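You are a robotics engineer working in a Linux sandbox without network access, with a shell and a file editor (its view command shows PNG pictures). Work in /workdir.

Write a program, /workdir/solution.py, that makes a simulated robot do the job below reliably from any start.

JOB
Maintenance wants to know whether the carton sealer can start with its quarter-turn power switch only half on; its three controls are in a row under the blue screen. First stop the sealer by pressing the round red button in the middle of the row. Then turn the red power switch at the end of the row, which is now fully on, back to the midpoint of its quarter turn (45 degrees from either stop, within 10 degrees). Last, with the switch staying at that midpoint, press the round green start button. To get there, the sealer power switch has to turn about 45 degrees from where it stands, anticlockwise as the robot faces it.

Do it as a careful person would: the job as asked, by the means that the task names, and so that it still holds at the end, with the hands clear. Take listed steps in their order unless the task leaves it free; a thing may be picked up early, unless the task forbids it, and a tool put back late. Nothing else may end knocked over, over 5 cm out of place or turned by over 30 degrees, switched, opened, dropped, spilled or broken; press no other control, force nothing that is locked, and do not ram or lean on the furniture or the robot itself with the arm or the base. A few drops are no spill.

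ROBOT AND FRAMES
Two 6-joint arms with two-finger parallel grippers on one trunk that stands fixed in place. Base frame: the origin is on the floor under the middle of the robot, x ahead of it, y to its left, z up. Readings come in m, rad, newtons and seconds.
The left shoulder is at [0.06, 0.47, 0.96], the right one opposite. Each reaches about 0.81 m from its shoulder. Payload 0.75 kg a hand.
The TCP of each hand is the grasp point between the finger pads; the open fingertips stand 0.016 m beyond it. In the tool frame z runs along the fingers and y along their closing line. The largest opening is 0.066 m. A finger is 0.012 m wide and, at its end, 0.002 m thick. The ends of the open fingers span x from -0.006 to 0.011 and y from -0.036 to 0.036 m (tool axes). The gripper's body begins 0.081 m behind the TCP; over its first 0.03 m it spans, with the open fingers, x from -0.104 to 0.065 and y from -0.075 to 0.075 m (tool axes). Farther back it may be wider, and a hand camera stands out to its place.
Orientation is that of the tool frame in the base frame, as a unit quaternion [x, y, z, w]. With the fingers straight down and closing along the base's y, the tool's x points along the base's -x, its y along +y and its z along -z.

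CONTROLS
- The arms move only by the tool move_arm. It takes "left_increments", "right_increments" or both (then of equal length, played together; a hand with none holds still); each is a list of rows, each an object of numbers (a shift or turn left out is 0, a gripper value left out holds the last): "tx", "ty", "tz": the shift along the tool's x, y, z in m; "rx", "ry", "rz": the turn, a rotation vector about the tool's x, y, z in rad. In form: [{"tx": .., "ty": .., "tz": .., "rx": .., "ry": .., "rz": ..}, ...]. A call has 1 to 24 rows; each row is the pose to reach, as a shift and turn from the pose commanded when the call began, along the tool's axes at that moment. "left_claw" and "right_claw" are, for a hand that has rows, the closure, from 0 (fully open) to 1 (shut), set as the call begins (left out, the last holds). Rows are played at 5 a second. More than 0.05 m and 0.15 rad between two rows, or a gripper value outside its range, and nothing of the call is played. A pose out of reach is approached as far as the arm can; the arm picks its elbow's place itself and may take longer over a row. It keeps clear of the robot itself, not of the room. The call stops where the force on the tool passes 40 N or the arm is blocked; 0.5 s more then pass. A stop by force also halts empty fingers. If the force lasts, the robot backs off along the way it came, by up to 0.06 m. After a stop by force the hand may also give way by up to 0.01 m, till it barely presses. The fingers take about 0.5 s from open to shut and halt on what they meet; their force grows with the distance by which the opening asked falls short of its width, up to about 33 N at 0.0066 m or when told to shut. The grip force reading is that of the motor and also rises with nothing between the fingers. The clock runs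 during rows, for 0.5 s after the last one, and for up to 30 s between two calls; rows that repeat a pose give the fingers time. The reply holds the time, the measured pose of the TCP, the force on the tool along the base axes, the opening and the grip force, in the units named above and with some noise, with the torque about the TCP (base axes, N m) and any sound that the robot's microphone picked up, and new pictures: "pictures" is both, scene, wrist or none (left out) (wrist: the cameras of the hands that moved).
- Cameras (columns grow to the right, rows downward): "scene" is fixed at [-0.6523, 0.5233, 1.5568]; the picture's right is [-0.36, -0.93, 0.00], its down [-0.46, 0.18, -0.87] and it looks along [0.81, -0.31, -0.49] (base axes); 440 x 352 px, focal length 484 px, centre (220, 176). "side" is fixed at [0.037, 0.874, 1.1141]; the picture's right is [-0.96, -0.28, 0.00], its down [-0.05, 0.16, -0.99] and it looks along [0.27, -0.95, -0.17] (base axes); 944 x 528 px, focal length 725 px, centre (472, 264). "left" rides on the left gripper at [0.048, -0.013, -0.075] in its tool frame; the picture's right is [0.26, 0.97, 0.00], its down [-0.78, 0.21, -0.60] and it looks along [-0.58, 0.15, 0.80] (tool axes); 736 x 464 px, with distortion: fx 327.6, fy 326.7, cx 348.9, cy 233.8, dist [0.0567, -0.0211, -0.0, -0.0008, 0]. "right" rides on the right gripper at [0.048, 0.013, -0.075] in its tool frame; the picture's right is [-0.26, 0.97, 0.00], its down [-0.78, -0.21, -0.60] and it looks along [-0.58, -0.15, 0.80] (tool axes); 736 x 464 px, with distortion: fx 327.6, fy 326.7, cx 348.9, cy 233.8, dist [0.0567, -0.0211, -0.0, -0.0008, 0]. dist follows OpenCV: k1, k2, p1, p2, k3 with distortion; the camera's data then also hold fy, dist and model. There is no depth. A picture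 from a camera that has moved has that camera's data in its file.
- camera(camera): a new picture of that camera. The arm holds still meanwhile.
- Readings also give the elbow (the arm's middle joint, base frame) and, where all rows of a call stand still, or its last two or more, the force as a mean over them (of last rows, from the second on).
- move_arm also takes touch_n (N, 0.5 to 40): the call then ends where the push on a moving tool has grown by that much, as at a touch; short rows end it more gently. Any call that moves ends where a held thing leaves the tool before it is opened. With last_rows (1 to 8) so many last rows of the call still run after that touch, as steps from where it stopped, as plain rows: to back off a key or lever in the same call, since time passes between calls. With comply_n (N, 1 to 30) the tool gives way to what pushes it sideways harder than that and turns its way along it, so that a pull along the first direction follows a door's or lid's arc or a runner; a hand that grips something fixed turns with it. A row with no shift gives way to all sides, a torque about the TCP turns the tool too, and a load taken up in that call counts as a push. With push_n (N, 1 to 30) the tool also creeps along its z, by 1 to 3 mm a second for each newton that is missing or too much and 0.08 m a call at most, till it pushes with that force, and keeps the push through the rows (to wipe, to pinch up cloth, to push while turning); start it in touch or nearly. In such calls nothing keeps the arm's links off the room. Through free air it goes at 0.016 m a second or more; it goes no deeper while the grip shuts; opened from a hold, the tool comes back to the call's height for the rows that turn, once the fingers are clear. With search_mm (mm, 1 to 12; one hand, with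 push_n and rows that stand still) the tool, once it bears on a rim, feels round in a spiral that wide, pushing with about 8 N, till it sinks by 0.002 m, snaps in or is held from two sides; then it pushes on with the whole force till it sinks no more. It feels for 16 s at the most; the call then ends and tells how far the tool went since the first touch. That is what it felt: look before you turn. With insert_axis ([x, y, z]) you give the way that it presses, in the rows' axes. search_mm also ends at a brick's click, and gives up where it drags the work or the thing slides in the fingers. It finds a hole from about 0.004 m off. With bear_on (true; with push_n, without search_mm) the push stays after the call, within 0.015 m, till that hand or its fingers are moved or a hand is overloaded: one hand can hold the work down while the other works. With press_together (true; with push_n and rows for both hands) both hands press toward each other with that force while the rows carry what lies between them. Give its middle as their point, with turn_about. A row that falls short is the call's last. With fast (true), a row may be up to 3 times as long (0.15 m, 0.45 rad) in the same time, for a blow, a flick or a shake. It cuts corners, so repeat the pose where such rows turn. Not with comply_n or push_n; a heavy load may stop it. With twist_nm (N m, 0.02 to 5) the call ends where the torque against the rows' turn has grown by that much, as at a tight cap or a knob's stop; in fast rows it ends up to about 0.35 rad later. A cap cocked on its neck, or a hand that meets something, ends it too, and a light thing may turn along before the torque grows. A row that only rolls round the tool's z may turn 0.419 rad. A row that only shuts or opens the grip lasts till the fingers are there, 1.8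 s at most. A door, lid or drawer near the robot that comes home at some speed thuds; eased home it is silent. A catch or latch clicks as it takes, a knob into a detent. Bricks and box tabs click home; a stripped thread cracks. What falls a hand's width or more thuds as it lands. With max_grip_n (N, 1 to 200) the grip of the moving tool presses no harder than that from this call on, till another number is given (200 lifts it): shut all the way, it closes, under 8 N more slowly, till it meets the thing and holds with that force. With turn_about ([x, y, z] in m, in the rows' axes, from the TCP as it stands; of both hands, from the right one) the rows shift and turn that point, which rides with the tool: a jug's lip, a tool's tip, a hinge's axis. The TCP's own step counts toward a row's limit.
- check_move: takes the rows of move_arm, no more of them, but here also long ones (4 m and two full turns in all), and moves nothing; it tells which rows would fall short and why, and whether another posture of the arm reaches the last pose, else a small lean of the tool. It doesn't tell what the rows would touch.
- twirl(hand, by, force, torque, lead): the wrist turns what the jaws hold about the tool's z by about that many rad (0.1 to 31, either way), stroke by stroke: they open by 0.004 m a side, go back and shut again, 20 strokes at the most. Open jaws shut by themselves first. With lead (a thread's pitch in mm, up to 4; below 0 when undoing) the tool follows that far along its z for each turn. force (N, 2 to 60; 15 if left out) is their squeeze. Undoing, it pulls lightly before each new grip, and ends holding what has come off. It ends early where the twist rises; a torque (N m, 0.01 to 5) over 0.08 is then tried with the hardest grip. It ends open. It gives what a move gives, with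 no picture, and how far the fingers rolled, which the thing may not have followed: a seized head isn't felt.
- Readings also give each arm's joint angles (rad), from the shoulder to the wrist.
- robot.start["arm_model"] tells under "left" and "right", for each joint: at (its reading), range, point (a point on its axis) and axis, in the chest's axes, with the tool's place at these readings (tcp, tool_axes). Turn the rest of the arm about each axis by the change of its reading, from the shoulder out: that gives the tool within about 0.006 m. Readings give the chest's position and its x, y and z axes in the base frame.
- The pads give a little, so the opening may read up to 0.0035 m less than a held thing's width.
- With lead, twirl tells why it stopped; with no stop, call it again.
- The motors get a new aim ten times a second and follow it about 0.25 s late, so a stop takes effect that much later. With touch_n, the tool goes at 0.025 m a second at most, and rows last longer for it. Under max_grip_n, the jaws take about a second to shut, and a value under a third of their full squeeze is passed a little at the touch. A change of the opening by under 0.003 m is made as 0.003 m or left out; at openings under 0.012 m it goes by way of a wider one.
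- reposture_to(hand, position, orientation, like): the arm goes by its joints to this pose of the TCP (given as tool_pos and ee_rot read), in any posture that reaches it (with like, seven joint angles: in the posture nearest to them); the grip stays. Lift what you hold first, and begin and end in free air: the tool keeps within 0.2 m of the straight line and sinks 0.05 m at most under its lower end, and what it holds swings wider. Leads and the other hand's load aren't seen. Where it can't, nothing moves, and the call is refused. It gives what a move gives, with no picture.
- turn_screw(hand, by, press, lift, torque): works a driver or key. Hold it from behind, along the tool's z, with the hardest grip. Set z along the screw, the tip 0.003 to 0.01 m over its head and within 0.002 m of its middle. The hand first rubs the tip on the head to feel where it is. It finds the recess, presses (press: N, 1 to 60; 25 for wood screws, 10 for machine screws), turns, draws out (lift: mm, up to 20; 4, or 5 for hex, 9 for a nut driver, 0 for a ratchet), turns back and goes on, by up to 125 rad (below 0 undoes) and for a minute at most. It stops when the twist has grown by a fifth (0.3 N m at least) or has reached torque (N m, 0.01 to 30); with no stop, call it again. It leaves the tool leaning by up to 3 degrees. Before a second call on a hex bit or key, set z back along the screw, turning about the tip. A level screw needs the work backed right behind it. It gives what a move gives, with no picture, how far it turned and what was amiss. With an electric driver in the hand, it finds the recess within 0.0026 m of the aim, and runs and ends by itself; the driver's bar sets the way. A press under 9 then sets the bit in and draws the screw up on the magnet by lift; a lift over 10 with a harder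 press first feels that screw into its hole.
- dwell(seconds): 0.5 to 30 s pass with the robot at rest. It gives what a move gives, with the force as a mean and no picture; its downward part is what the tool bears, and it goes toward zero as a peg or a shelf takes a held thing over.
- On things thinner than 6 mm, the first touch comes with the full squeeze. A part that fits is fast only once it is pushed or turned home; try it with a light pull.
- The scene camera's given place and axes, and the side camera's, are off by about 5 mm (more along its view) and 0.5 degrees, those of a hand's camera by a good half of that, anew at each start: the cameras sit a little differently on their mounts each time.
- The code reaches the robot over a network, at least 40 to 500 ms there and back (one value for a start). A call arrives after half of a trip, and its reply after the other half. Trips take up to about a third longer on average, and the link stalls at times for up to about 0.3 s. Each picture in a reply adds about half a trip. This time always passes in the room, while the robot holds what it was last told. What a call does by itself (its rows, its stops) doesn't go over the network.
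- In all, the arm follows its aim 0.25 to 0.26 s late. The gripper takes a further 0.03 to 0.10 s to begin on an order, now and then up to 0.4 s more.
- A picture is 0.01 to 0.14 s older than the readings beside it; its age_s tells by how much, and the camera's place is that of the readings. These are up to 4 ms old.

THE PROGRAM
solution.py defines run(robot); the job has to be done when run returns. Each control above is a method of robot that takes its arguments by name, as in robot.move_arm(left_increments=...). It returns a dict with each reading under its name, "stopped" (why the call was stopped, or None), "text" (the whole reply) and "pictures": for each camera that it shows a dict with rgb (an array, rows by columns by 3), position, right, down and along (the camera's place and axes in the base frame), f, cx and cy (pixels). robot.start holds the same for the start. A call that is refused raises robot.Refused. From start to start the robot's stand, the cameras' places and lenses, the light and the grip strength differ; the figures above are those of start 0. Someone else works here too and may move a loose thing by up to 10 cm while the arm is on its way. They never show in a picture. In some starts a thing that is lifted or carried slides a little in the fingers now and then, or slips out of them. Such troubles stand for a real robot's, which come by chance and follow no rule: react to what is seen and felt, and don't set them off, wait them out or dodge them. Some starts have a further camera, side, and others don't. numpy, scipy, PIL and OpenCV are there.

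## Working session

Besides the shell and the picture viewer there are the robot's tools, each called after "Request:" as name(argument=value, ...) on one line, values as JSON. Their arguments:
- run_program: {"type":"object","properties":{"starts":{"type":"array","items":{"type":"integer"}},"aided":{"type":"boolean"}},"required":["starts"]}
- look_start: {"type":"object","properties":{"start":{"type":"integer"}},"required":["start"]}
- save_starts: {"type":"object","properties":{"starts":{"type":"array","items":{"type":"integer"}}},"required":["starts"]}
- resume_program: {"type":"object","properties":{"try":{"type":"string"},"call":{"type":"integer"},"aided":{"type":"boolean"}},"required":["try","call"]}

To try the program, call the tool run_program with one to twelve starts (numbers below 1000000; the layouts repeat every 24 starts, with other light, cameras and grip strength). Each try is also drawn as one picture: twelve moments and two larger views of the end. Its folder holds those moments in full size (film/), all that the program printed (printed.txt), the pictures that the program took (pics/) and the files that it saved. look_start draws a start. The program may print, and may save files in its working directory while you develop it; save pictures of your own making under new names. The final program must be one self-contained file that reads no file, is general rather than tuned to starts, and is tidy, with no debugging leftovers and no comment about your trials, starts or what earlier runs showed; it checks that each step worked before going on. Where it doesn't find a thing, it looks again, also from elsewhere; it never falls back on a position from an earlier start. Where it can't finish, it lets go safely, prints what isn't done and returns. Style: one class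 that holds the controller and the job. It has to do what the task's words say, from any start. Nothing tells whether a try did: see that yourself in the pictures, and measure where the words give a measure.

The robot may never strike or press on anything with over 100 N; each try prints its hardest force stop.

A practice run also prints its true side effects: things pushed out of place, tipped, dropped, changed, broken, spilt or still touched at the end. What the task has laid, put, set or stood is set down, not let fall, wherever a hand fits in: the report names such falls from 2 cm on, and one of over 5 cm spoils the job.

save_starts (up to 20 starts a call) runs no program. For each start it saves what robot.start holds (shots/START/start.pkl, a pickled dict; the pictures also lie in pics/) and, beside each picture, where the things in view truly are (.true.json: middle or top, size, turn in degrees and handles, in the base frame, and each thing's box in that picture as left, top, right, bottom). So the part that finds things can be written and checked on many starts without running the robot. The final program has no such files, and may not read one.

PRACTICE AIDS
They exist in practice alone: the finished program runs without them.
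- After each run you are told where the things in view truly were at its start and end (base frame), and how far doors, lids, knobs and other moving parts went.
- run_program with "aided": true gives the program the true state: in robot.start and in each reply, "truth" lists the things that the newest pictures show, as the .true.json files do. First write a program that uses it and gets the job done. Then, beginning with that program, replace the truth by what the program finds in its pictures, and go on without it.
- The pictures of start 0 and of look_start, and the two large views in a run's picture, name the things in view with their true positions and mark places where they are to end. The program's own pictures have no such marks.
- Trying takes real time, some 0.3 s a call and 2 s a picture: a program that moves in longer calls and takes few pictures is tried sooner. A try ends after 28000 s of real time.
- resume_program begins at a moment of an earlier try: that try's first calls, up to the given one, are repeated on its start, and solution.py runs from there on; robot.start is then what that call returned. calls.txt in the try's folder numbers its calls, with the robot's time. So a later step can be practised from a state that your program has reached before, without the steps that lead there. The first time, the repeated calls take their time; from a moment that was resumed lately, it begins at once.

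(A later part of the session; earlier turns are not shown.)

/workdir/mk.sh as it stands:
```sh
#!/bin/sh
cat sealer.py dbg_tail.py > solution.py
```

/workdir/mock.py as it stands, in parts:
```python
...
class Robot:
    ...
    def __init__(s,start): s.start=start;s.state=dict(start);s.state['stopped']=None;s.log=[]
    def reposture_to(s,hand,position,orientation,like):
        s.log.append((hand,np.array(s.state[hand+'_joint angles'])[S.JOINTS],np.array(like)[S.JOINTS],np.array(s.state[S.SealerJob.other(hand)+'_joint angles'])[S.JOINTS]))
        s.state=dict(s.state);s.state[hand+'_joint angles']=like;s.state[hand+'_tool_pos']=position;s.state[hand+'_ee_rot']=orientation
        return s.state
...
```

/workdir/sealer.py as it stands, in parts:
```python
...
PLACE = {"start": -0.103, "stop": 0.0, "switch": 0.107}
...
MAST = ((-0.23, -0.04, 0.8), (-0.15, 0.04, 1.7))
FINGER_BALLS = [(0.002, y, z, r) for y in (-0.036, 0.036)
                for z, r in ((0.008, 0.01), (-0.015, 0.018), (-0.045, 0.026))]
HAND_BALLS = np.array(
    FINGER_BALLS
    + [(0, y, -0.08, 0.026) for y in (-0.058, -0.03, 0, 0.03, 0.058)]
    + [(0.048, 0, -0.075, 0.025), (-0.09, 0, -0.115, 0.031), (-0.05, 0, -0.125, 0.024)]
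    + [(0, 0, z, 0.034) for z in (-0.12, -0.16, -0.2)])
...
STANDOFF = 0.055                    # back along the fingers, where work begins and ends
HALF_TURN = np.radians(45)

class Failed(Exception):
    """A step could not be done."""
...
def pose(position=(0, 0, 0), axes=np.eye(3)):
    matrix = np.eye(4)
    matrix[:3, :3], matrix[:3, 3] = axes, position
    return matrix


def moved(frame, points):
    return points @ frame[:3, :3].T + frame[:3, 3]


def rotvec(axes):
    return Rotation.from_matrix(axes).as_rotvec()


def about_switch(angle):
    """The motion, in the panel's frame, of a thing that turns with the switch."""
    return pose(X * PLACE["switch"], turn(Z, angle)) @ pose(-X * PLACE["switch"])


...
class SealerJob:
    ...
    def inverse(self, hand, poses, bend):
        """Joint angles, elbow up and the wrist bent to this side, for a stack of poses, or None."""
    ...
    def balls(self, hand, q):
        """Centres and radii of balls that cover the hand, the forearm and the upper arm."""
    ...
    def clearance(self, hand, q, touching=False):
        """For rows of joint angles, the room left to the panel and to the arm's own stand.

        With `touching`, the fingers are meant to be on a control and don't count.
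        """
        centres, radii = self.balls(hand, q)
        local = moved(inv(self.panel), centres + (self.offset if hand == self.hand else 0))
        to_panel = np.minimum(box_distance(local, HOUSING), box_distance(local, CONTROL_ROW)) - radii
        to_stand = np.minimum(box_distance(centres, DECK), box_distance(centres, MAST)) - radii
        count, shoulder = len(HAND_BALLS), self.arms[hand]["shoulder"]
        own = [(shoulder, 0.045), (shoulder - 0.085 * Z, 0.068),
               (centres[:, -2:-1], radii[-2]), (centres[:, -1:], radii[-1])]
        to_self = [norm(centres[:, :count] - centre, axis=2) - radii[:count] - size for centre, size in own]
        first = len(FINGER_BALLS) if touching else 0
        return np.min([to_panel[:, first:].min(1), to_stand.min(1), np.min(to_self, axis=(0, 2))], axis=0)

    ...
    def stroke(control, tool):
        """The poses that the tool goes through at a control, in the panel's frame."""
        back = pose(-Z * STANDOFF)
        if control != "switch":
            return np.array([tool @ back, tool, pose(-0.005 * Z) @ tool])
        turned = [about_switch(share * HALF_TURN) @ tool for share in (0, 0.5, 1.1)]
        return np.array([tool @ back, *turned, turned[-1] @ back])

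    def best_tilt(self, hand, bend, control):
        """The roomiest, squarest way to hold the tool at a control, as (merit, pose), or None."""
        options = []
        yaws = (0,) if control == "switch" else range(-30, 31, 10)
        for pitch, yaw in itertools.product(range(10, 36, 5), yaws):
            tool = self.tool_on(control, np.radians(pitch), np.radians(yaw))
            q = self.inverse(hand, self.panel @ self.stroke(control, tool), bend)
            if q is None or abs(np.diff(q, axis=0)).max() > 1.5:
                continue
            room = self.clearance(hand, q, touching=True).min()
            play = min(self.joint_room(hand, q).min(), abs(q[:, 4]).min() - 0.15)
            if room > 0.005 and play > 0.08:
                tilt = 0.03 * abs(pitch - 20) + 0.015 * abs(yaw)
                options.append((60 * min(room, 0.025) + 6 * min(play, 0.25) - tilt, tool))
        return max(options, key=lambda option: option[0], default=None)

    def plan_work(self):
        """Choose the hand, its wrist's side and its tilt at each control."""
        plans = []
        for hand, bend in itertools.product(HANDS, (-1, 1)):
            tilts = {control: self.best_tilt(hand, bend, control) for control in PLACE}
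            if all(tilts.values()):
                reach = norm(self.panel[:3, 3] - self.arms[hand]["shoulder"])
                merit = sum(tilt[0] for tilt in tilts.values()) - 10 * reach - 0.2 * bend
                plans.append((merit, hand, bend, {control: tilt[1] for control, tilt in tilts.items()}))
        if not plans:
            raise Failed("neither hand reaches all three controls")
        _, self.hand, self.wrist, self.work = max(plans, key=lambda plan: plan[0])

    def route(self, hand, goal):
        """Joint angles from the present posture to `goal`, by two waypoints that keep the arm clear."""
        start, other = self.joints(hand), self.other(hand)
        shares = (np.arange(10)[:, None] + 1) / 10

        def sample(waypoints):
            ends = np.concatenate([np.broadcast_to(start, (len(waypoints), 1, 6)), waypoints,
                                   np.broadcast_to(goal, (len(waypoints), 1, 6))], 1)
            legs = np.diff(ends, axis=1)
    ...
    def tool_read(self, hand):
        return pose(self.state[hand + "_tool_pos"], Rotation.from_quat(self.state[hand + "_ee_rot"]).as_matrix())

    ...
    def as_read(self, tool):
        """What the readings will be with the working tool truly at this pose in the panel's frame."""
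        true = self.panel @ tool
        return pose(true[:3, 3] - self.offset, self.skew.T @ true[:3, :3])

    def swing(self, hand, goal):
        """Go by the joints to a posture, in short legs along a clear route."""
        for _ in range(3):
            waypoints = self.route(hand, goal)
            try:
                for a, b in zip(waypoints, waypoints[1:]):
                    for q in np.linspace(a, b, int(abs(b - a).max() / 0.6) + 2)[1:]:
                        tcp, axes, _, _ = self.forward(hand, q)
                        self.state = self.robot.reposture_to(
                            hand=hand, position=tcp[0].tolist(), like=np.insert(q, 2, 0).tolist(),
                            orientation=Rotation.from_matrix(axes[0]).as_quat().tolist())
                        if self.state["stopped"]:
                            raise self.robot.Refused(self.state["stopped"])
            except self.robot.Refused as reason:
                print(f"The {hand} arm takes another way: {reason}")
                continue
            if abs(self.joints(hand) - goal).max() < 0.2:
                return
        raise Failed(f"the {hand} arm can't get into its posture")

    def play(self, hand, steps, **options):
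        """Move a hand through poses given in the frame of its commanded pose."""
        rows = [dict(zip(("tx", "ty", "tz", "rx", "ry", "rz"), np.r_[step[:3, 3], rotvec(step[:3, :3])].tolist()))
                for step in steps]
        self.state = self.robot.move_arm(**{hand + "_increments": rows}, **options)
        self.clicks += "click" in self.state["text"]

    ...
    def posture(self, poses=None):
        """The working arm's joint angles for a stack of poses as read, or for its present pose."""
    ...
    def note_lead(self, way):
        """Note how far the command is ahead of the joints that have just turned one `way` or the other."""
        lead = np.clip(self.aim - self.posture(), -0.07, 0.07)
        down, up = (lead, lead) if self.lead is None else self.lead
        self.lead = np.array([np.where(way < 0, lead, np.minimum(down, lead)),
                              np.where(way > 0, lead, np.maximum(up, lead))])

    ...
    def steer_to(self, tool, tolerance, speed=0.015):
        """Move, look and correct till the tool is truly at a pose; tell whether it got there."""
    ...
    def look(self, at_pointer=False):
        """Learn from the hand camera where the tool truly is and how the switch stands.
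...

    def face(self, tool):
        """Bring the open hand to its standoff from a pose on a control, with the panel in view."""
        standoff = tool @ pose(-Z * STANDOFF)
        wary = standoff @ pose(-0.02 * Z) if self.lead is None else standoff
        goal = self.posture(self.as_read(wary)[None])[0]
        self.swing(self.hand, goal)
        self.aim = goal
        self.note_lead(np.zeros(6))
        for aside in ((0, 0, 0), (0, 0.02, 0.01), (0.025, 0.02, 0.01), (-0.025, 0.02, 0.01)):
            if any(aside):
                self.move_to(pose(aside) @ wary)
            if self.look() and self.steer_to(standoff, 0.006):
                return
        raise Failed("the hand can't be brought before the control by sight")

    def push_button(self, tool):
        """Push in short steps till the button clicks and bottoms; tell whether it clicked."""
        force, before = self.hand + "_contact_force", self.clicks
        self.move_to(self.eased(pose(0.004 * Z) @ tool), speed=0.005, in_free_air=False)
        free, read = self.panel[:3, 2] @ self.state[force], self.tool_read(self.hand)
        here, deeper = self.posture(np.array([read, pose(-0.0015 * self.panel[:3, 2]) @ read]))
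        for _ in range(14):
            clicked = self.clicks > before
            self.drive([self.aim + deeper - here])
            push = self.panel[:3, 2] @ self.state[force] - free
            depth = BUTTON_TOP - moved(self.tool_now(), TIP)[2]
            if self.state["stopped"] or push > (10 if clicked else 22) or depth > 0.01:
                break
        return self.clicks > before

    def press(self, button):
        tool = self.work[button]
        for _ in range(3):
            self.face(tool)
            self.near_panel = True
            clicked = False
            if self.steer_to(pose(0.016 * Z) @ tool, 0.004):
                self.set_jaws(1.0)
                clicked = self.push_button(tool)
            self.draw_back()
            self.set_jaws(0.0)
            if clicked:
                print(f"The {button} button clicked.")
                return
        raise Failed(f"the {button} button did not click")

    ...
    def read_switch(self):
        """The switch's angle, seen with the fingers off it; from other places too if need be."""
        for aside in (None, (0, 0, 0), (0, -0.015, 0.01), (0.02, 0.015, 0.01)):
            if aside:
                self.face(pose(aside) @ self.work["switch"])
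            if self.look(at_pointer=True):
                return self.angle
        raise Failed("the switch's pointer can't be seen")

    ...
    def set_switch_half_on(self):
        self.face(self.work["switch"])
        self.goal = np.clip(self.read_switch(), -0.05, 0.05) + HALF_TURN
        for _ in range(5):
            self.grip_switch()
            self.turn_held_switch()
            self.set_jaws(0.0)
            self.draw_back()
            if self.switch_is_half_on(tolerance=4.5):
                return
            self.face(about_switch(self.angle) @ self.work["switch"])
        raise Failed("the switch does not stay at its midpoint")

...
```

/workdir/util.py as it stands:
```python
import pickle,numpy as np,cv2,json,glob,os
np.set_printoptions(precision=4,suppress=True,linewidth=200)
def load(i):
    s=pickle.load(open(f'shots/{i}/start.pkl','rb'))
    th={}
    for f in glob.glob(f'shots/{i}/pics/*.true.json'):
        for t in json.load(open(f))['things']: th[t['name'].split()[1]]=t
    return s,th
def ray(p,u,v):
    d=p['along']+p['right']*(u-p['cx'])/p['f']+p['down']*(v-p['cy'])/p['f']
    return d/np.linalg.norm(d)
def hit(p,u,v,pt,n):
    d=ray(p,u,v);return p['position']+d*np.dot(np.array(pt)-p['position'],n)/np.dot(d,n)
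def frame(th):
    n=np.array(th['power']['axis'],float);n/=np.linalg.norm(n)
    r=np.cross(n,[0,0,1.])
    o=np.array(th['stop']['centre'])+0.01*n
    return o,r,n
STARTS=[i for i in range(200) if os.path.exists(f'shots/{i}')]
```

```bash
cd /workdir && cp sealer.py sealer_v2.py && python3 - <<'E'
s=open('sealer.py').read()
def rep(a,b,n=1):
    global s
    assert s.count(a)==n,(s.count(a),a)
    s=s.replace(a,b)
rep('''FINGER_BALLS = [(0.002, y, z, r) for y in (-0.036, 0.036)
                for z, r in ((0.008, 0.01), (-0.015, 0.018), (-0.045, 0.026))]''',
'''FINGER_BALLS = [(0, 0, 0, 0.005)] + [(0.002, y, z, r) for y in (-0.036, 0.036)
                                     for z, r in ((0.008, 0.01), (-0.015, 0.018), (-0.045, 0.026))]''')
rep('''        With `touching`, the fingers are meant to be on a control and don't count.
        """
        centres, radii = self.balls(hand, q)
        local = moved(inv(self.panel), centres + (self.offset if hand == self.hand else 0))
''','''        Room to the arm itself counts half, as the robot keeps a margin of its own there. With
        `touching`, the fingers are meant to be on a control and don't count.
        """
        centres, radii = self.balls(hand, q)
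        count, shoulder = len(HAND_BALLS), self.arms[hand]["shoulder"]
        true, tcp = centres.copy(), centres[:, :1]
        if hand == self.hand:
            true[:, :count] = tcp + self.offset + (centres[:, :count] - tcp) @ self.skew.T
        local = moved(inv(self.panel), true)
''')
rep('''        count, shoulder = len(HAND_BALLS), self.arms[hand]["shoulder"]
        own =''','''        own =''')
rep("np.min(to_self, axis=(0, 2))], axis=0)","np.min(to_self, axis=(0, 2)) / 2], axis=0)")
rep('''    def best_tilt(self, hand, bend, control):
        """The roomiest, squarest way to hold the tool at a control, as (merit, pose), or None."""''',
'''    def tilts(self, hand, bend, control):
        """The ways to hold the tool at a control as (merit, pose), the roomiest and squarest first."""''')
rep("range(-30, 31, 10)","range(-35, 36, 5)")
rep("q = self.inverse(hand, self.panel @ self.stroke(control, tool), bend)","q = self.inverse(hand, self.as_read(self.stroke(control, tool)), bend)")
rep("        return max(options, key=lambda option: option[0], default=None)\n","        return sorted(options, key=lambda option: -option[0])\n")
rep('''            tilts = {control: self.best_tilt(hand, bend, control) for control in PLACE}
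            if all(tilts.values()):
''','''            tilts = {control: self.tilts(hand, bend, control) for control in PLACE}
            if all(tilts.values()):
                tilts = {control: options[0] for control, options in tilts.items()}
''')
rep('''    def route(self, hand, goal):''','''    def choose_tilt(self, control):
        """Of the best tilts at a control, take one that the robot's own check allows with some to spare."""
        for _, tool in self.tilts(self.hand, self.wrist, control)[:20]:
            step = inv(self.tool_read(self.hand)) @ self.as_read(tool @ pose(-Z * (STANDOFF + SPARE)))
            verdict = self.robot.check_move(**{self.hand + "_increments": as_rows([step])})["text"]
            if "every row is in reach" in verdict or "another posture" in verdict:
                self.work[control] = tool
                return

    def route(self, hand, goal):''')
rep('''        true = self.panel @ tool
        return pose(true[:3, 3] - self.offset, self.skew.T @ true[:3, :3])
''','''        read = self.panel @ tool
        read[..., :3, 3] -= self.offset
        read[..., :3, :3] = self.skew.T @ read[..., :3, :3]
        return read
''')
rep('''        rows = [dict(zip(("tx", "ty", "tz", "rx", "ry", "rz"), np.r_[step[:3, 3], rotvec(step[:3, :3])].tolist()))
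                for step in steps]
        self.state = self.robot.move_arm(**{hand + "_increments": rows}, **options)
''','''        self.state = self.robot.move_arm(**{hand + "_increments": as_rows(steps)}, **options)
''')
rep('''def about_switch(angle):''','''def as_rows(steps):
    return [dict(zip(("tx", "ty", "tz", "rx", "ry", "rz"), np.r_[step[:3, 3], rotvec(step[:3, :3])].tolist()))
            for step in steps]


def about_switch(angle):''')
rep('''HALF_TURN = np''','''SPARE = 0.02                        # more than that, till the hand has seen the panel
HALF_TURN = np''')
old=s[s.index("    def face(self, tool):"):s.index("    def push_button(")]
rep(old,'''    def face(self, control, change=pose()):
        """Bring the open hand to its standoff before a control, with the panel in view.

        `change` moves that pose in the panel's frame.
        """
        for aside in ((0, 0, 0), (0, 0.02, 0.01), (0.025, 0.02, 0.01), (-0.025, 0.02, 0.01)):
            self.choose_tilt(control)
            standoff = change @ self.work[control] @ pose(-Z * STANDOFF)
            wary = standoff if self.offset.any() else standoff @ pose(-Z * SPARE)
            self.aim = self.posture(self.as_read(pose(aside) @ wary)[None])[0]
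            self.swing(self.hand, self.aim)
            self.note_lead(np.zeros(6))
            if self.look() and self.steer_to(standoff, 0.006):
                return
        raise Failed(f"the hand can't be brought before the {control} control by sight")

''')
rep('''        tool = self.work[button]
        for _ in range(3):
            self.face(tool)
            self.near_panel = True
            clicked = False
''','''        for _ in range(3):
            self.face(button)
            self.near_panel = True
            tool, clicked = self.work[button], False
''')
rep('self.face(pose(aside) @ self.work["switch"])','self.face("switch", pose(aside))')
rep('self.face(about_switch(self.angle) @ self.work["switch"])','self.face("switch", about_switch(self.angle))')
rep('self.face(self.work["switch"])','self.face("switch")',2)
open('sealer.py','w').write(s)
m=open('mock.py').read()
m=m.replace("    def reposture_to(","    def check_move(s,**k): return {'text':'every row is in reach'}\n    def reposture_to(")
open('mock.py','w').write(m)
E
python3 mock.py 0 1 4 2 5 7; ./mk.sh; sed -i 's/    def swing(self, hand, goal):\n//' dbg_tail.py
```

```text
  0 [1 1 6] left -1 [(20, 10), (20, 0), (20, 0)] [36, 38, 29] start cl [-12, 21] legs 3 15 min -12.0 60.0 behind 40.0 1.0s 5.6s
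  1 [1 0 3] left -1 [(20, 25), (20, 0), (25, 0)] [15, 21, 22] start cl [-16, 98] legs 0 15 min -16.0 411.0 behind 69.0 0.6s 4.0s
  4 [1 0 2] left -1 [(20, 25), (20, 0), (25, 0)] [16, 21, 22] start cl [-2, 22] legs 3 17 min -2.0 116.0 behind 90.0 0.5s 5.1s
  2 [1 7 0] left -1 [(20, 0), (20, 0), (20, 0)] [47, 47, 45] start cl [111, 11] legs 1 15 min 12.0 200.0 behind 44.0 0.6s 5.0s
  5 [-3 -3  2] left -1 [(20, 0), (20, 0), (20, 0)] [47, 47, 45] start cl [0, -12] legs 3 17 min -13.0 63.0 behind 82.0 0.6s 5.1s
  7 [ 0 -1  3] left -1 [(20, 25), (20, 0), (25, 0)] [15, 21, 22] start cl [4, 98] legs 0 15 min 5.0 460.0 behind 0.0 0.5s 3.9s
```

Request:
run_program(starts=[4,1,10,8,19,29,32,31,25,33,11,3])

```text
start 4: the program ran to its end; ended at 129 s after 94 calls; force stops 0; side effects: none; picture: runs/013_start4/film.png
truly, at the start (base frame, m): sealer stop button middle [0.309, 0.315, 0.885], slid to -0.0 (shut 0.0, open 0.004); sealer power switch middle [0.305, 0.208, 0.885], turned to 90.0 degrees (shut 0.0, open 90.0); sealer start button middle [0.309, 0.418, 0.885], slid to -0.0 (shut 0.0, open 0.004)
truly, at the end (base frame, m): sealer stop button middle [0.309, 0.315, 0.885], slid to -0.0 (shut 0.0, open 0.004); sealer power switch middle [0.305, 0.208, 0.885], turned to 47.3 degrees (shut 0.0, open 90.0); sealer start button middle [0.309, 0.418, 0.885], slid to -0.0 (shut 0.0, open 0.004)
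truly, parts that move: sealer stop button slides from 0 (shut) to 4 (open) mm: -0 at the start, -0 to 4 on the way, -0 at the end; sealer power switch turns from 0 (shut) to 90 (open) degrees: 90 at the start, 47.3 to 90 on the way, 47.3 at the end; sealer start button slides from 0 (shut) to 4 (open) mm: -0 at the start, -0 to 4 on the way, -0 at the end
 y24.0 r0.2 F [-6.9 10.5  7. ] gap 0.0  
  play  2 [-0.4 -0.5  1.4] [-0. -0.  0.] -> tip [-101.9   -0.3   15.7] p19.8 y23.9 r0.1 F [-7.  11.   8.4] gap 0.0  
  play  2 [-0.4 -0.5  1.4] [-0. -0.  0.] -> tip [-102.2   -0.3   14.1] p19.8 y24.0 r0.0 F [-5.9  4.4  9.4] gap 0.0  ['heard: click']
  play  2 [-0.4 -0.5  1.4] [-0. -0.  0.] -> tip [-102.2   -0.4   13.3] p19.9 y24.0 r0.0 F [-5.7  5.5 15.7] gap 0.0  
 move_to [-102.2   -0.4   18.3] lead [-0.  -1.  -0.7 -0.1 -0.4 -0. ] [ 0.2  0.2  0.3  0.3 -0.2  0.1]
  play  5 [-0.5  6.8 -6.2] [-0.2 -0.1 -0.1] -> tip [-103.1   -0.8   18.6] p20.1 y24.1 r-0.1 F [  8.2 -14.5  -4.5] gap 0.0  
 move_to [-102.2   -0.4   25.3] lead [-0.  -1.  -0.7 -0.1 -0.4 -0. ] [ 0.2  0.2  0.3  0.3 -0.2  0.1]
  play  5 [ 2.   2.8 -6.1] [-0.   0.   0.1] -> tip [-101.7   -0.9   26. ] p20.0 y24.0 r0.0 F [  8.6 -15.   -4.8] gap 0.0  
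 move_to [-102.2   -0.4   33.3] lead [-0.1 -1.  -0.7 -0.1 -0.4 -0. ] [-0.1  0.2  0.3  0.  -0.2  0. ]
  play  5 [ 1.4  3.2 -6.4] [-0. -0. -0.] -> tip [-103.    -0.4   33.7] p20.1 y24.3 r-0.1 F [  7.9 -13.   -3.3] gap 0.0  
 move_to [-88.8  11.5  63.3] lead [-0.1 -0.8 -0.7 -0.3 -0.5 -0. ] [-0.1  0.2  0.3 -0.3 -0.2  0.4]
  play  6 [ -2.1  -7.  -36.8] [ 0.4  0.3 -0.5] -> tip [-87.7  11.6  62.2] p19.3 y24.2 r-0.1 F [ -3.2 -15.4  -2.6] gap 0.0  
  play  3 [0. 0. 0.] [0. 0. 0.] -> tip [-86.6  12.6  62.7] p19.7 y24.0 r0.0 F [  2.8 -11.8   1.1] gap 66.1  
The start button clicked.
swing left [ 94.2  11.8 140.1 100.6 -77.1 -31.4]
   reached [ 0.2 -0.1  0.5  0.2 -0.   0.3] t=123.6
   look  ok t=123.6 tip [105.5  15.4  61.6] p20.3 y-1.1 r-1.0 off [12.1  0.3 -8.4] skew [-1.4  3.9  0.1] ang 43.0 0.44 1.00 1.00 0.45 1.00 
 move_to [107.2  15.7  62.3] lead [-0.2 -1.7 -0.7 -0.3 -0.2 -0.6] [0.3 0.2 0.3 0.1 0.1 0.4]
  play  4 [ 1.2 -2.2 -2.8] [0.2 0.1 0.3] -> tip [108.4  14.1  63.2] p20.4 y-1.0 r-1.6 F [-10.5   4.3  -1.3] gap 66.1  
   look  ok t=125.9 tip [108.3  14.6  63.8] p20.8 y-1.3 r-1.6 off [11.6  0.4 -7.8] skew [-1.4  4.3 -0.2] ang 42.9 0.47 1.00 1.00 0.40 1.00 
 move_to [107.   29.4  99.8] lead [-0.2 -1.7 -0.3 -0.3 -0.2  0. ] [ 0.1 -0.2  0.3 -0.2  0.1  0.4]
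  play  6 [-10.3   1.  -40.9] [-0.9 -0.7 -3.7] -> tip [106.   27.9  99.7] p20.0 y-0.1 r-0.3 F [ -2.4 -11.2  -1.9] gap 66.1  
   look  ok t=128.6 tip [106.6  27.1  98.5] p19.4 y-0.0 r-0.3 off [12.6 -0.2 -8.8] skew [-1.4  3.7 -0.1] ang 42.7 1.00 1.00 1.00 0.62 1.00 
The switch stands 42.4 degrees back from fully on.
Done: sealer stopped, power switch half on, START pressed.

start 1: the program ran to its end; ended at 147 s after 118 calls; force stops 0; side effects: none; picture: runs/013_start1/film.png
truly, at the start (base frame, m): sealer stop button middle [0.309, 0.315, 0.885], slid to -0.0 (shut 0.0, open 0.004); sealer power switch middle [0.305, 0.208, 0.885], turned to 90.0 degrees (shut 0.0, open 90.0); sealer start button middle [0.309, 0.418, 0.885], slid to -0.0 (shut 0.0, open 0.004)
truly, at the end (base frame, m): sealer stop button middle [0.309, 0.315, 0.885], slid to -0.0 (shut 0.0, open 0.004); sealer power switch middle [0.305, 0.208, 0.885], turned to 44.7 degrees (shut 0.0, open 90.0); sealer start button middle [0.309, 0.418, 0.885], slid to -0.0 (shut 0.0, open 0.004)
truly, parts that move: sealer stop button slides from 0 (shut) to 4 (open) mm: -0 at the start, -0 to 4 on the way, -0 at the end; sealer power switch turns from 0 (shut) to 90 (open) degrees: 90 at the start, 44.6 to 90 on the way, 44.7 at the end; sealer start button slides from 0 (shut) to 4 (open) mm: -0 at the start, -0 to 4 on the way, -0 at the end
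y25.6 r-1.4 F [-6.2  1.5  9.6] gap 0.0  
  play  2 [-0.6 -0.6  1.3] [-0. -0.  0.] -> tip [-103.    -0.8   17.9] p25.8 y25.6 r-1.3 F [-6.3  2.1  9.9] gap 0.0  
  play  2 [-0.6 -0.6  1.3] [-0. -0.  0.] -> tip [-103.    -0.9   16.8] p26.0 y25.6 r-1.2 F [-6.2  3.3 10.9] gap 0.0  ['heard: click']
  play  2 [-0.6 -0.6  1.3] [-0. -0.  0.] -> tip [-103.1   -1.    15.8] p26.0 y25.6 r-1.2 F [-6.   6.5 18.1] gap 0.0  
 move_to [-103.1   -1.    20.8] lead [-0.3 -1.2 -0.8 -0.2 -0.4 -0. ] [-0.1  0.   0.4 -0.   0.2 -0. ]
  play  4 [ 0.9  9.2 -6.5] [-0.3  0.  -0.5] -> tip [-103.7   -0.6   20.9] p26.1 y25.6 r-1.2 F [ 8.8 -9.9 -7. ] gap 0.0  
 move_to [-103.1   -1.    27.8] lead [-0.3 -1.2 -0.8 -0.2 -0.4 -0. ] [-0.1  0.   0.4 -0.   0.2 -0. ]
  play  5 [ 3.4  3.3 -5.4] [-0.1  0.   0.3] -> tip [-104.5   -1.4   28.1] p26.1 y25.7 r-1.4 F [  7.6 -10.   -7. ] gap 0.0  
 move_to [-103.1   -1.    35.8] lead [-0.3 -1.2 -0.8 -0.2 -0.6 -0. ] [0.1 0.  0.2 0.1 0.2 0.1]
  play  5 [ 1.9  1.5 -7.5] [ 0.2 -0.  -0.6] -> tip [-102.2    0.    35. ] p25.9 y25.4 r-0.7 F [ 7.5 -8.2 -5.4] gap 0.0  
 move_to [-89.5  14.4  64.2] lead [-0.3 -1.  -0.8 -0.2 -0.5 -0.2] [ 0.2  0.   0.2  0.3  0.2 -0.2]
  play  6 [ -0.   -5.1 -36.9] [ 0.2  0.7 -0.4] -> tip [-88.7  14.5  64.6] p26.2 y25.8 r-1.1 F [ -4.  -12.3  -1.8] gap 0.0  
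  play  3 [0. 0. 0.] [0. 0. 0.] -> tip [-88.9  14.2  65.2] p26.3 y25.8 r-1.1 F [ 1.4 -3.6  0.3] gap 65.9  
The start button clicked.
swing left [ 87.1   4.2 139.4 105.6 -65.8 -41.2]
   reached [ 0.4 -0.   0.9  0.5  0.4  0.3] t=142.1
   look  ok t=142.1 tip [102.4  19.6  59.3] p30.1 y-0.4 r-0.4 off [ 3.1 -2.4  3.6] skew [-0.5  1.1  0.1] ang 45.3 0.68 1.00 1.00 0.47 1.00 
 move_to [107.1  23.   58.8] lead [-0.4 -0.9 -0.9 -0.4 -0.5 -0.4] [ 0.2  0.   0.2 -0.   0.2  0.1]
  play  4 [-2.7 -3.3 -1.2] [-0.4  0.2 -0.2] -> tip [106.8  22.5  58.2] p30.3 y-0.0 r-0.5 F [-11.5   0.4  -0.9] gap 65.9  
   look  ok t=144.1 tip [107.   22.8  58.1] p30.3 y-0.1 r-0.4 off [ 3.2 -2.6  3.9] skew [-0.6  1.2  0.1] ang 45.5 0.61 1.00 1.00 0.45 1.00 
 move_to [107.   43.   93.5] lead [-0.4 -0.9 -0.7 -0.4 -0.5 -0.2] [ 0.2  0.   0.2 -0.3  0.2  0.1]
  play  6 [ -2.8  -0.9 -44.3] [ 0.6 -0.2 -1.1] -> tip [106.9  40.2  93. ] p29.7 y0.2 r-0.5 F [ -2.2 -10.7  -2.1] gap 65.9  
   look  ok t=146.5 tip [107.2  43.6  92. ] p31.3 y0.0 r-0.5 off [ 4.5 -2.9  7.6] skew [-0.7  2.7 -0. ] ang 46.0 1.00 1.00 1.00 0.48 1.00 
The switch stands 45.8 degrees back from fully on.
Done: sealer stopped, power switch half on, START pressed.

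start 10: the program ran to its end; ended at 111 s after 86 calls; force stops 0; side effects: none; picture: runs/013_start10/film.png
truly, at the start (base frame, m): sealer stop button middle [0.309, 0.315, 0.885], slid to -0.0 (shut 0.0, open 0.004); sealer power switch middle [0.305, 0.208, 0.885], turned to 90.0 degrees (shut 0.0, open 90.0); sealer start button middle [0.309, 0.418, 0.885], slid to -0.0 (shut 0.0, open 0.004)
truly, at the end (base frame, m): sealer stop button middle [0.309, 0.315, 0.885], slid to -0.0 (shut 0.0, open 0.004); sealer power switch middle [0.305, 0.208, 0.885], turned to 45.0 degrees (shut 0.0, open 90.0); sealer start button middle [0.309, 0.418, 0.885], slid to -0.0 (shut 0.0, open 0.004)
truly, parts that move: sealer stop button slides from 0 (shut) to 4 (open) mm: -0 at the start, -0 to 4 on the way, -0 at the end; sealer power switch turns from 0 (shut) to 90 (open) degrees: 90 at the start, 45 to 90 on the way, 45 at the end; sealer start button slides from 0 (shut) to 4 (open) mm: -0 at the start, -0 to 4 on the way, -0 at the end
.1 y19.9 r0.4 F [-4.  5. 11.] gap 0.0  
  play  2 [-0.7 -0.6  1.2] [-0. -0.  0.] -> tip [-100.8   -1.    16.3] p29.0 y19.7 r0.5 F [-3.9  8.8 17.9] gap 0.0  
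  play  2 [-0.7 -0.5  1.3] [-0. -0.  0.] -> tip [-101.    -1.4   15.5] p29.2 y19.7 r0.5 F [ 1.7 12.4 31. ] gap 0.0  
 move_to [-101.    -1.4   20.5] lead [-0.1 -1.4 -0.7 -0.7 -0.3 -0.1] [ 0.1  0.6  0.4 -0.2  0.1  1.1]
  play  5 [ 2.4  6.6 -7.9] [ 0.3 -0.  -1.6] -> tip [-101.2   -1.2   20.4] p29.6 y19.5 r1.5 F [  8.4 -10.   -6.9] gap 0.0  
 move_to [-101.    -1.4   27.5] lead [-0.1 -1.4 -0.7 -0.7 -0.3 -0.1] [ 0.1  0.6  0.4 -0.2  0.1  1.1]
  play  5 [ 4.7  3.9 -4.7] [-0.3  0.1  0.8] -> tip [-100.8   -0.7   26.4] p29.2 y19.8 r1.2 F [ 2.1 -0.9 -5.9] gap 0.0  
 move_to [-101.    -1.4   35.5] lead [-0.1 -1.4 -0.7 -0.7 -0.4 -0.1] [ 0.5  0.6  0.6 -0.1  0.1  1.1]
  play  5 [ 2.8  2.9 -7.5] [ 0.5 -0.   0.1] -> tip [-101.5   -1.5   35.2] p29.2 y19.1 r1.2 F [ 7.7 -7.9 -8.7] gap 0.0  
 move_to [-90.7  15.7  64.3] lead [-0.1 -1.1 -0.7 -0.7 -0.7 -0.3] [0.8 0.6 0.2 0.8 0.1 1.1]
  play  6 [  0.9  -3.5 -36.9] [-0.2  0.6 -0.1] -> tip [-92.3  13.6  62.2] p29.3 y19.6 r0.5 F [ -1.4 -13.9  -2.5] gap 0.0  ["left hand out of reach, approached as far as the arm can: row 5 (row 5: the arm would meet the robot's body; short by 0.004 m and 0.0 rad)"]
  play  3 [0. 0. 0.] [0. 0. 0.] -> tip [-90.8  14.1  62.8] p29.5 y19.5 r0.6 F [ -0.2 -12.3   1.5] gap 65.5  
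The start button clicked.
swing left [ 86.3   3.4 140.5 108.8 -65.2 -38.9]
   reached [ 0.3 -0.2  0.8  0.5  0.5  0.1] t=106.2
   look  ok t=106.2 tip [102.8  20.7  67.4] p29.8 y0.3 r-0.1 off [ -5.3 -11.5  12.9] skew [ 1.1 -1.5 -3.5] ang 45.3 0.67 1.00 1.00 0.53 1.00 
 move_to [106.9  23.   58.8] lead [-0.4 -1.5 -1.1 -0.7 -1.7 -0.8] [2.  0.6 0.2 2.  0.1 1.1]
  play  4 [-4.4 -7.4  6.8] [0.4 0.2 0.8] -> tip [108.7  21.8  56.8] p29.6 y0.7 r-0.7 F [-10.9   3.6   3.8] gap 65.5  
   look  ok t=108.4 tip [108.6  21.7  56.4] p29.4 y0.8 r-0.7 off [ -4.9 -11.5  12.8] skew [ 1.1 -1.6 -3.3] ang 45.2 0.33 1.00 1.00 0.50 1.00 
 move_to [107.   43.   93.5] lead [-0.1 -1.5 -0.5 -0.5 -1.7 -0.3] [ 2.  -0.2  0.2  2.   0.2  1.1]
  play  6 [  2.2   8.5 -53.6] [ 0.1  1.1 -1.3] -> tip [103.1  40.8 101.3] p30.3 y1.0 r-0.8 F [  0.3 -10.1  -1.4] gap 65.5  
   look  ok t=110.8 tip [102.5  42.6 101.2] p30.4 y0.8 r-0.5 off [ -4.7 -10.8  14.7] skew [ 0.8 -1.5 -3.3] ang 45.3 0.80 1.00 1.00 0.57 1.00 
The switch stands 45.0 degrees back from fully on.
Done: sealer stopped, power switch half on, START pressed.

start 8: the program ran to its end; ended at 105 s after 94 calls; force stops 0; side effects: none; picture: runs/013_start8/film.png
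truly, at the start (base frame, m): sealer stop button middle [0.409, 0.065, 0.885], slid to -0.0 (shut 0.0, open 0.004); sealer power switch middle [0.405, -0.042, 0.885], turned to 90.0 degrees (shut 0.0, open 90.0); sealer start button middle [0.409, 0.168, 0.885], slid to -0.0 (shut 0.0, open 0.004)
truly, at the end (base frame, m): sealer stop button middle [0.409, 0.065, 0.885], slid to -0.0 (shut 0.0, open 0.004); sealer power switch middle [0.405, -0.042, 0.885], turned to 45.7 degrees (shut 0.0, open 90.0); sealer start button middle [0.409, 0.168, 0.885], slid to -0.0 (shut 0.0, open 0.004)
truly, parts that move: sealer stop button slides from 0 (shut) to 4 (open) mm: -0 at the start, -0 to 4 on the way, -0 at the end; sealer power switch turns from 0 (shut) to 90 (open) degrees: 90 at the start, 45.7 to 90 on the way, 45.7 at the end; sealer start button slides from 0 (shut) to 4 (open) mm: -0 at the start, -0 to 4 on the way, -0 at the end
11.4   5.8  10.9] gap 0.0  ['heard: click']
  play  2 [-0.5  0.   1.4] [-0. -0.  0.] -> tip [-101.9   -0.1   15. ] p21.1 y-0.5 r-0.7 F [-9.6  6.2 11.7] gap 0.0  
  play  2 [-0.5  0.   1.4] [-0. -0.  0.] -> tip [-101.8   -0.1   14.8] p21.1 y-0.6 r-0.7 F [-11.3   6.6  14.6] gap 0.0  
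  play  2 [-0.5  0.   1.4] [-0. -0.  0.] -> tip [-101.8   -0.2   14.7] p21.1 y-0.6 r-0.6 F [-13.8   7.3  19. ] gap 0.0  
 move_to [-101.8   -0.2   19.7] lead [-0.1 -1.8 -0.8 -0.1 -0.2 -0. ] [-0.  -0.2  0.6 -0.1 -0.1 -0. ]
  play  5 [ -1.4   4.4 -13.7] [ 0.1  0.  -0.5] -> tip [-104.4   -2.4   20.3] p21.4 y-0.6 r-1.0 F [10.1 -9.  -6.4] gap 0.0  
 move_to [-101.8   -0.2   26.7] lead [-0.1 -1.8 -0.8 -0.1 -0.2 -0. ] [-0.  -0.2  0.6 -0.1 -0.1 -0. ]
  play  5 [-0.3 -2.5 -6.2] [ 0.2 -0.2 -0.5] -> tip [-101.7   -1.6   26.8] p21.3 y-0.5 r-0.9 F [ 7.4 -7.9 -4.4] gap 0.0  
 move_to [-101.8   -0.2   34.7] lead [-0.1 -1.9 -0.8 -0.3 -0.4 -0. ] [-0.  -0.2  0.6 -0.3 -0.1  0.3]
  play  5 [ 3.5  2.5 -8.2] [-0.1 -0.   0.1] -> tip [-103.5   -1.1   34.1] p21.1 y-0.6 r-0.9 F [ 9.9 -7.9 -5.8] gap 0.0  
 move_to [-102.1   12.4   67.3] lead [-0.1 -1.9 -0.8 -0.3 -0.5 -0. ] [ 0.2 -0.2  0.3  0.  -0.1  0.3]
  play  6 [ -1.7   0.2 -35.7] [-0.   0.1 -0. ] -> tip [-103.4   12.8   67.5] p21.1 y-0.6 r-0.7 F [11.  -8.7 -4.5] gap 0.0  
  play  3 [0. 0. 0.] [0. 0. 0.] -> tip [-103.7   13.1   67.8] p20.9 y-0.5 r-0.8 F [ 8.4 -7.1 -2.4] gap 66.0  
The start button clicked.
swing left [ 79.9  46.7  73.6 101.7 -74.5 -66. ]
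   reached [ 0.1  0.2  1.3 -0.1  0.1  0.4] t=101.2
   look  ok t=101.2 tip [103.3  12.2  63.8] p18.7 y0.4 r-0.5 off [ 3.2 -9.2  3.3] skew [-3.8  1.  -0.9] ang 44.4 0.40 1.00 0.96 0.58 1.00 
 move_to [106.9  16.1  62. ] lead [-0.2 -1.6 -1.4 -0.3 -0.6 -0.6] [ 0.3 -0.2 -0.1  0.3 -0.1  0.3]
  play  4 [-5.1 -1.5  0.4] [-0.5 -0.2  0. ] -> tip [107.5  16.4  61.9] p19.1 y0.9 r-0.6 F [-20.3   3.1   3.7] gap 66.0  
   look  ok t=103.0 tip [107.7  16.4  61.8] p19.0 y1.0 r-0.6 off [ 3.2 -9.4  3.2] skew [-3.8  0.8 -0.8] ang 44.4 0.28 1.00 1.00 0.57 1.00 
 move_to [107.   29.4  99.8] lead [-0.1 -1.6 -0.5 -0.5 -0.2  0.2] [ 0.3 -0.4 -0.1 -0.5 -0.1  0.3]
  play  6 [ -8.5   2.7 -46.4] [ 1.6  1.  -1.1] -> tip [107.6  20.  100.6] p19.7 y-0.1 r-0.8 F [20.5 -7.5 -3. ] gap 66.0  
   look  ok t=105.0 tip [107.2  20.7 100.2] p19.7 y0.1 r-0.8 off [ 3.6 -9.1  3.8] skew [-3.8  0.8 -0.7] ang 44.6 0.78 1.00 1.00 0.64 1.00 
The switch stands 44.4 degrees back from fully on.
Done: sealer stopped, power switch half on, START pressed.

start 19: the program ran to its end; ended at 128 s after 98 calls; force stops 0; side effects: none; picture: runs/013_start19/film.png
truly, at the start (base frame, m): sealer stop button middle [0.409, 0.065, 0.885], slid to -0.0 (shut 0.0, open 0.004); sealer power switch middle [0.405, -0.042, 0.885], turned to 90.0 degrees (shut 0.0, open 90.0); sealer start button middle [0.409, 0.168, 0.885], slid to -0.0 (shut 0.0, open 0.004)
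truly, at the end (base frame, m): sealer stop button middle [0.409, 0.065, 0.885], slid to -0.0 (shut 0.0, open 0.004); sealer power switch middle [0.405, -0.042, 0.885], turned to 45.1 degrees (shut 0.0, open 90.0); sealer start button middle [0.409, 0.168, 0.885], slid to -0.0 (shut 0.0, open 0.004)
truly, parts that move: sealer stop button slides from 0 (shut) to 4 (open) mm: -0 at the start, -0 to 4 on the way, -0 at the end; sealer power switch turns from 0 (shut) to 90 (open) degrees: 90 at the start, 45.1 to 90 on the way, 45.1 at the end; sealer start button slides from 0 (shut) to 4 (open) mm: -0 at the start, -0 to 4 on the way, -0 at the end
.4   -0.6   13.7] p20.7 y-1.0 r-1.3 F [-12.7   6.8  17.3] gap 0.0  
 move_to [-102.4   -0.6   18.7] lead [-0.1 -1.8 -0.5 -0.5 -0.6 -0.5] [ 0.1 -0.2  0.2  0.4  0.   0.2]
  play  5 [ -4.    3.1 -14.8] [-0.2 -0.5 -1.3] -> tip [-104.6   -1.3   19.2] p20.9 y-0.6 r-1.1 F [ 9.1 -8.1 -6.2] gap 0.0  
 move_to [-102.4   -0.6   25.7] lead [-0.1 -1.8 -0.5 -0.5 -0.6 -0.5] [ 0.1 -0.2  0.2  0.4  0.   0.2]
  play  5 [ 2.4 -0.  -6.6] [0.  0.  0.2] -> tip [-106.    -2.2   26.3] p20.9 y-0.3 r-1.6 F [ 9.7 -9.1 -6.6] gap 0.0  
 move_to [-102.4   -0.6   33.7] lead [-0.1 -1.9 -0.5 -0.5 -0.3 -0.5] [ 0.1 -0.2 -0.1 -0.1  0.   0.2]
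  play  5 [ 1.  -3.4 -7.5] [ 0.7 -0.1 -0.3] -> tip [-101.6    0.    33.3] p20.7 y-0.9 r-1.0 F [ 7.5 -8.7 -4.6] gap 0.0  
 move_to [-102.9   11.8   66.4] lead [-0.1 -1.9 -0.5 -0.5 -0.3 -0.5] [ 0.1 -0.2  0.2 -0.3  0.   0.2]
  play  6 [  0.2   1.3 -35.1] [0.1 0.1 1. ] -> tip [-102.2   12.2   66.3] p20.5 y-1.1 r-1.6 F [11.3 -8.9 -5.3] gap 0.0  
  play  3 [0. 0. 0.] [0. 0. 0.] -> tip [-102.2   12.3   66.4] p20.5 y-1.2 r-1.6 F [-3.5  1.2 -0.6] gap 66.0  
The start button clicked.
swing left [ 80.   47.6  71.3 102.4 -72.9 -64.6]
   reached [0.2 0.3 0.7 0.3 0.2 0.2] t=120.8
   look  ok t=120.8 tip [105.6   7.3  63.9] p19.6 y0.7 r-0.6 off [ 4.5  4.2 -0.8] skew [-0.2  0.4 -0.1] ang 44.5 0.68 0.86 1.00 0.60 1.00 
 move_to [106.8  15.8  62.2] lead [-0.2 -2.  -0.8 -0.5 -0.2 -0.3] [ 0.  -0.2  0.2 -0.1  0.   0.2]
  play  4 [-24.1  -1.8  -6.4] [ 0.5 -0.2 -1.5] -> tip [104.9   8.6  62.1] p19.6 y0.8 r-1.4 F [ 0.1 -7.7  0.6] gap 66.0  
   look  ok t=122.8 tip [105.4   8.7  62.1] p19.6 y0.8 r-1.5 off [ 4.4  3.8 -0.8] skew [-0.2  0.4 -0.1] ang 45.0 0.77 1.00 1.00 0.51 1.00 
 move_to [106.7  15.8  62.2] lead [-0.1 -2.6 -1.3 -0.5 -0.3 -0.6] [ 0.  -0.2  0.2  0.2  0.   0.2]
  play  4 [-6.8 -1.1 -2.4] [0. 0. 0.] -> tip [107.2  15.8  61.6] p19.6 y0.7 r-1.5 F [-1.3 -8.4 -0.1] gap 66.0  
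   look  ok t=124.9 tip [107.2  15.7  61.5] p19.7 y0.6 r-1.4 off [ 4.6  3.9 -0.8] skew [-0.2  0.5 -0.2] ang 44.6 0.67 1.00 1.00 0.48 1.00 
 move_to [107.   29.4  99.8] lead [-0.1 -2.6 -1.3 -0.5 -0.5 -0.6] [ 0.  -0.2  0.2  0.3  0.   0.2]
  play  6 [  8.1   5.9 -39.9] [ 0.2  0.7 -0.6] -> tip [103.2  25.5  99.6] p20.2 y0.6 r-0.3 F [19.3 -6.8 -3.3] gap 66.0  
   look  ok t=127.4 tip [103.1  25.8  99.2] p20.2 y0.7 r-0.4 off [ 4.9  4.  -0.5] skew [-0.2  0.5 -0.1] ang 44.9 1.00 1.00 1.00 0.61 1.00 
The switch stands 45.0 degrees back from fully on.
Done: sealer stopped, power switch half on, START pressed.

start 29: the program ran to its end; ended at 121 s after 96 calls; force stops 0; side effects: none; picture: runs/013_start29/film.png
truly, at the start (base frame, m): sealer stop button middle [0.409, 0.065, 0.885], slid to -0.0 (shut 0.0, open 0.004); sealer power switch middle [0.405, -0.042, 0.885], turned to 90.0 degrees (shut 0.0, open 90.0); sealer start button middle [0.409, 0.168, 0.885], slid to -0.0 (shut 0.0, open 0.004)
truly, at the end (base frame, m): sealer stop button middle [0.409, 0.065, 0.885], slid to -0.0 (shut 0.0, open 0.004); sealer power switch middle [0.405, -0.042, 0.885], turned to 45.6 degrees (shut 0.0, open 90.0); sealer start button middle [0.409, 0.168, 0.885], slid to -0.0 (shut 0.0, open 0.004)
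truly, parts that move: sealer stop button slides from 0 (shut) to 4 (open) mm: -0 at the start, -0 to 4 on the way, -0 at the end; sealer power switch turns from 0 (shut) to 90 (open) degrees: 90 at the start, 45.6 to 90 on the way, 45.6 at the end; sealer start button slides from 0 (shut) to 4 (open) mm: -0 at the start, -0 to 4 on the way, -0 at the end
9.6 y-1.0 r0.5 F [-12.1   9.1  20.9] gap 0.0  
 move_to [-102.3    0.2   20.8] lead [-0.2 -2.8 -0.4 -0.9 -0.4 -0.2] [ 0.2 -0.1  0.6 -0.2  0.   0.7]
  play  5 [-11.5   1.7 -16.8] [ 0.3 -0.6 -2.5] -> tip [-102.4    3.1   21.1] p19.3 y-1.4 r1.3 F [ 11.5 -10.3  -6.9] gap 0.0  
 move_to [-102.3    0.2   27.8] lead [-0.2 -2.8 -0.4 -0.9 -0.4 -0.2] [ 0.2 -0.1  0.6 -0.2  0.   0.7]
  play  5 [20.5  3.1 -2.9] [-0.7  1.1  3.3] -> tip [-103.4   -0.5   28.8] p19.6 y-1.1 r0.1 F [ 1.8  5.8 -4.2] gap 0.0  
 move_to [-102.3    0.2   35.8] lead [-0.2 -2.8 -0.4 -0.9 -0.4 -0.1] [ 0.1 -0.1  0.2 -0.   0.   0.7]
  play  5 [-17.5  -3.6 -11.2] [ 0.6 -1.1 -3.8] -> tip [-101.8    4.1   34.7] p19.5 y-0.9 r1.5 F [10.2 -9.8 -6. ] gap 0.0  
 move_to [-102.9   12.    68.7] lead [-0.2 -2.4 -0.4 -0.9 -0.4 -0.1] [ 0.2 -0.1  0.4 -0.2  0.   0.3]
  play  6 [  2.1   0.2 -34.7] [0.1 0.4 1.5] -> tip [-103.    13.1   68. ] p19.6 y-1.1 r0.8 F [ 12.3 -10.4  -5.6] gap 0.0  
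  play  3 [0. 0. 0.] [0. 0. 0.] -> tip [-103.5   13.8   68.7] p19.6 y-1.2 r0.5 F [ 7.2 -9.4 -3.5] gap 66.1  
The start button clicked.
swing left [ 80.2  47.9  71.6  99.7 -72.8 -63.8]
   reached [ 0.2 -0.   1.4 -0.   0.7  0.5] t=113.7
   look  ok t=113.7 tip [108.5   8.7  60.8] p19.7 y-0.8 r-0.2 off [ 6.3 -1.  -2.5] skew [-0.6  2.6  0.7] ang 44.4 0.20 0.97 1.00 0.59 1.00 
 move_to [107.2  15.8  62.2] lead [-0.2 -2.1 -1.5 -0.9 -0.7 -0.6] [0.4 0.1 0.3 0.1 0.  0.3]
  play  4 [-16.6   4.2 -11.8] [ 0.6 -0.1 -0.2] -> tip [103.9   7.1  64.4] p20.0 y-0.2 r-1.7 F [23.  -8.4 -4.9] gap 66.1  
   look  ok t=115.8 tip [103.9   7.3  64. ] p20.0 y-0.2 r-1.8 off [ 6.7 -1.  -2.4] skew [-0.6  2.6  0.6] ang 44.6 0.35 0.95 1.00 0.58 1.00 
 move_to [106.9  15.7  62.2] lead [-0.2 -2.7 -1.5 -0.9 -0.4 -0.2] [ 0.2  0.1 -0.2 -0.2  0.   0.3]
  play  4 [-16.5  -4.7   1.4] [-0.  -0.2 -1.3] -> tip [108.5  17.2  61.7] p20.0 y-0.1 r-1.3 F [-2.3 -9.8  0. ] gap 66.1  
   look  ok t=117.8 tip [108.5  17.7  62.1] p20.6 y-0.2 r-1.4 off [ 6.3 -1.  -1.7] skew [-0.5  3.2  0.5] ang 44.4 0.37 1.00 0.98 0.54 1.00 
 move_to [107.   29.4  99.8] lead [-0.2 -2.9 -0.8 -0.9 -0.3 -0.2] [ 0.2  0.1 -0.2 -0.4  0.   0.3]
  play  6 [  4.4   1.3 -42.1] [ 0.  -0.3 -1.5] -> tip [108.3  31.7  99.2] p19.9 y-0.3 r0.3 F [23.  -8.8 -4. ] gap 66.1  
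   look  ok t=120.1 tip [108.6  32.9  98.2] p19.9 y-0.1 r0.2 off [ 7.4 -1.3 -0.6] skew [-0.4  3.3  0.7] ang 44.5 0.82 1.00 1.00 0.63 1.00 
The switch stands 44.3 degrees back from fully on.
Done: sealer stopped, power switch half on, START pressed.

start 32: the program ran to its end; ended at 120 s after 95 calls; force stops 0; side effects: none; picture: runs/013_start32/film.png
truly, at the start (base frame, m): sealer stop button middle [0.409, 0.065, 0.885], slid to -0.0 (shut 0.0, open 0.004); sealer power switch middle [0.405, -0.042, 0.885], turned to 90.0 degrees (shut 0.0, open 90.0); sealer start button middle [0.409, 0.168, 0.885], slid to -0.0 (shut 0.0, open 0.004)
truly, at the end (base frame, m): sealer stop button middle [0.409, 0.065, 0.885], slid to -0.0 (shut 0.0, open 0.004); sealer power switch middle [0.405, -0.042, 0.885], turned to 45.3 degrees (shut 0.0, open 90.0); sealer start button middle [0.409, 0.168, 0.885], slid to -0.0 (shut 0.0, open 0.004)
truly, parts that move: sealer stop button slides from 0 (shut) to 4 (open) mm: -0 at the start, -0 to 4 on the way, -0 at the end; sealer power switch turns from 0 (shut) to 90 (open) degrees: 90 at the start, 45.3 to 90 on the way, 45.3 at the end; sealer start button slides from 0 (shut) to 4 (open) mm: -0 at the start, -0 to 4 on the way, -0 at the end
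 p20.6 y-1.4 r0.2 F [-8.3  5.5  9.8] gap 0.0  
  play  2 [-0.5  0.   1.4] [-0. -0.  0.] -> tip [-100.8   -0.1   15.4] p20.6 y-1.2 r0.1 F [-11.7   5.3  10.6] gap 0.0  ['heard: click']
  play  2 [-0.5  0.   1.4] [-0. -0.  0.] -> tip [-100.7   -0.3   14.3] p20.6 y-1.3 r0.2 F [-9.9  4.9 10.5] gap 0.0  
  play  2 [-0.5  0.   1.4] [-0. -0.  0.] -> tip [-100.7   -0.4   14.1] p20.7 y-1.3 r0.2 F [-11.1   5.1  15. ] gap 0.0  
 move_to [-100.7   -0.4   19.1] lead [ 0.2 -1.6 -0.9 -0.1 -0.5 -0.2] [ 0.2 -0.1  0.3  0.1 -0.   0.2]
  play  5 [ -2.1   4.1 -12.8] [ 0.1 -0.2 -0.6] -> tip [-101.9   -1.3   20.6] p20.8 y-1.1 r0.1 F [10.4 -8.3 -6.7] gap 0.0  
 move_to [-100.7   -0.4   26.1] lead [ 0.2 -1.6 -0.9 -0.1 -0.5 -0.2] [ 0.2 -0.1  0.3  0.1 -0.   0.2]
  play  5 [ 2.3  0.1 -6.6] [ 0.  0. -0.] -> tip [-101.4   -1.9   27.4] p20.8 y-1.0 r-0.0 F [ 9.6 -8.  -6.5] gap 0.0  
 move_to [-100.7   -0.4   34.1] lead [-0.  -1.8 -0.9 -0.3 -0.3 -0.2] [-0.  -0.1  0.3 -0.3 -0.   0.3]
  play  5 [ 0.8 -0.4 -6.8] [ 0.3 -0.1 -0.2] -> tip [-101.7   -0.9   33.8] p20.7 y-1.0 r0.0 F [10.8 -8.3 -6.3] gap 0.0  
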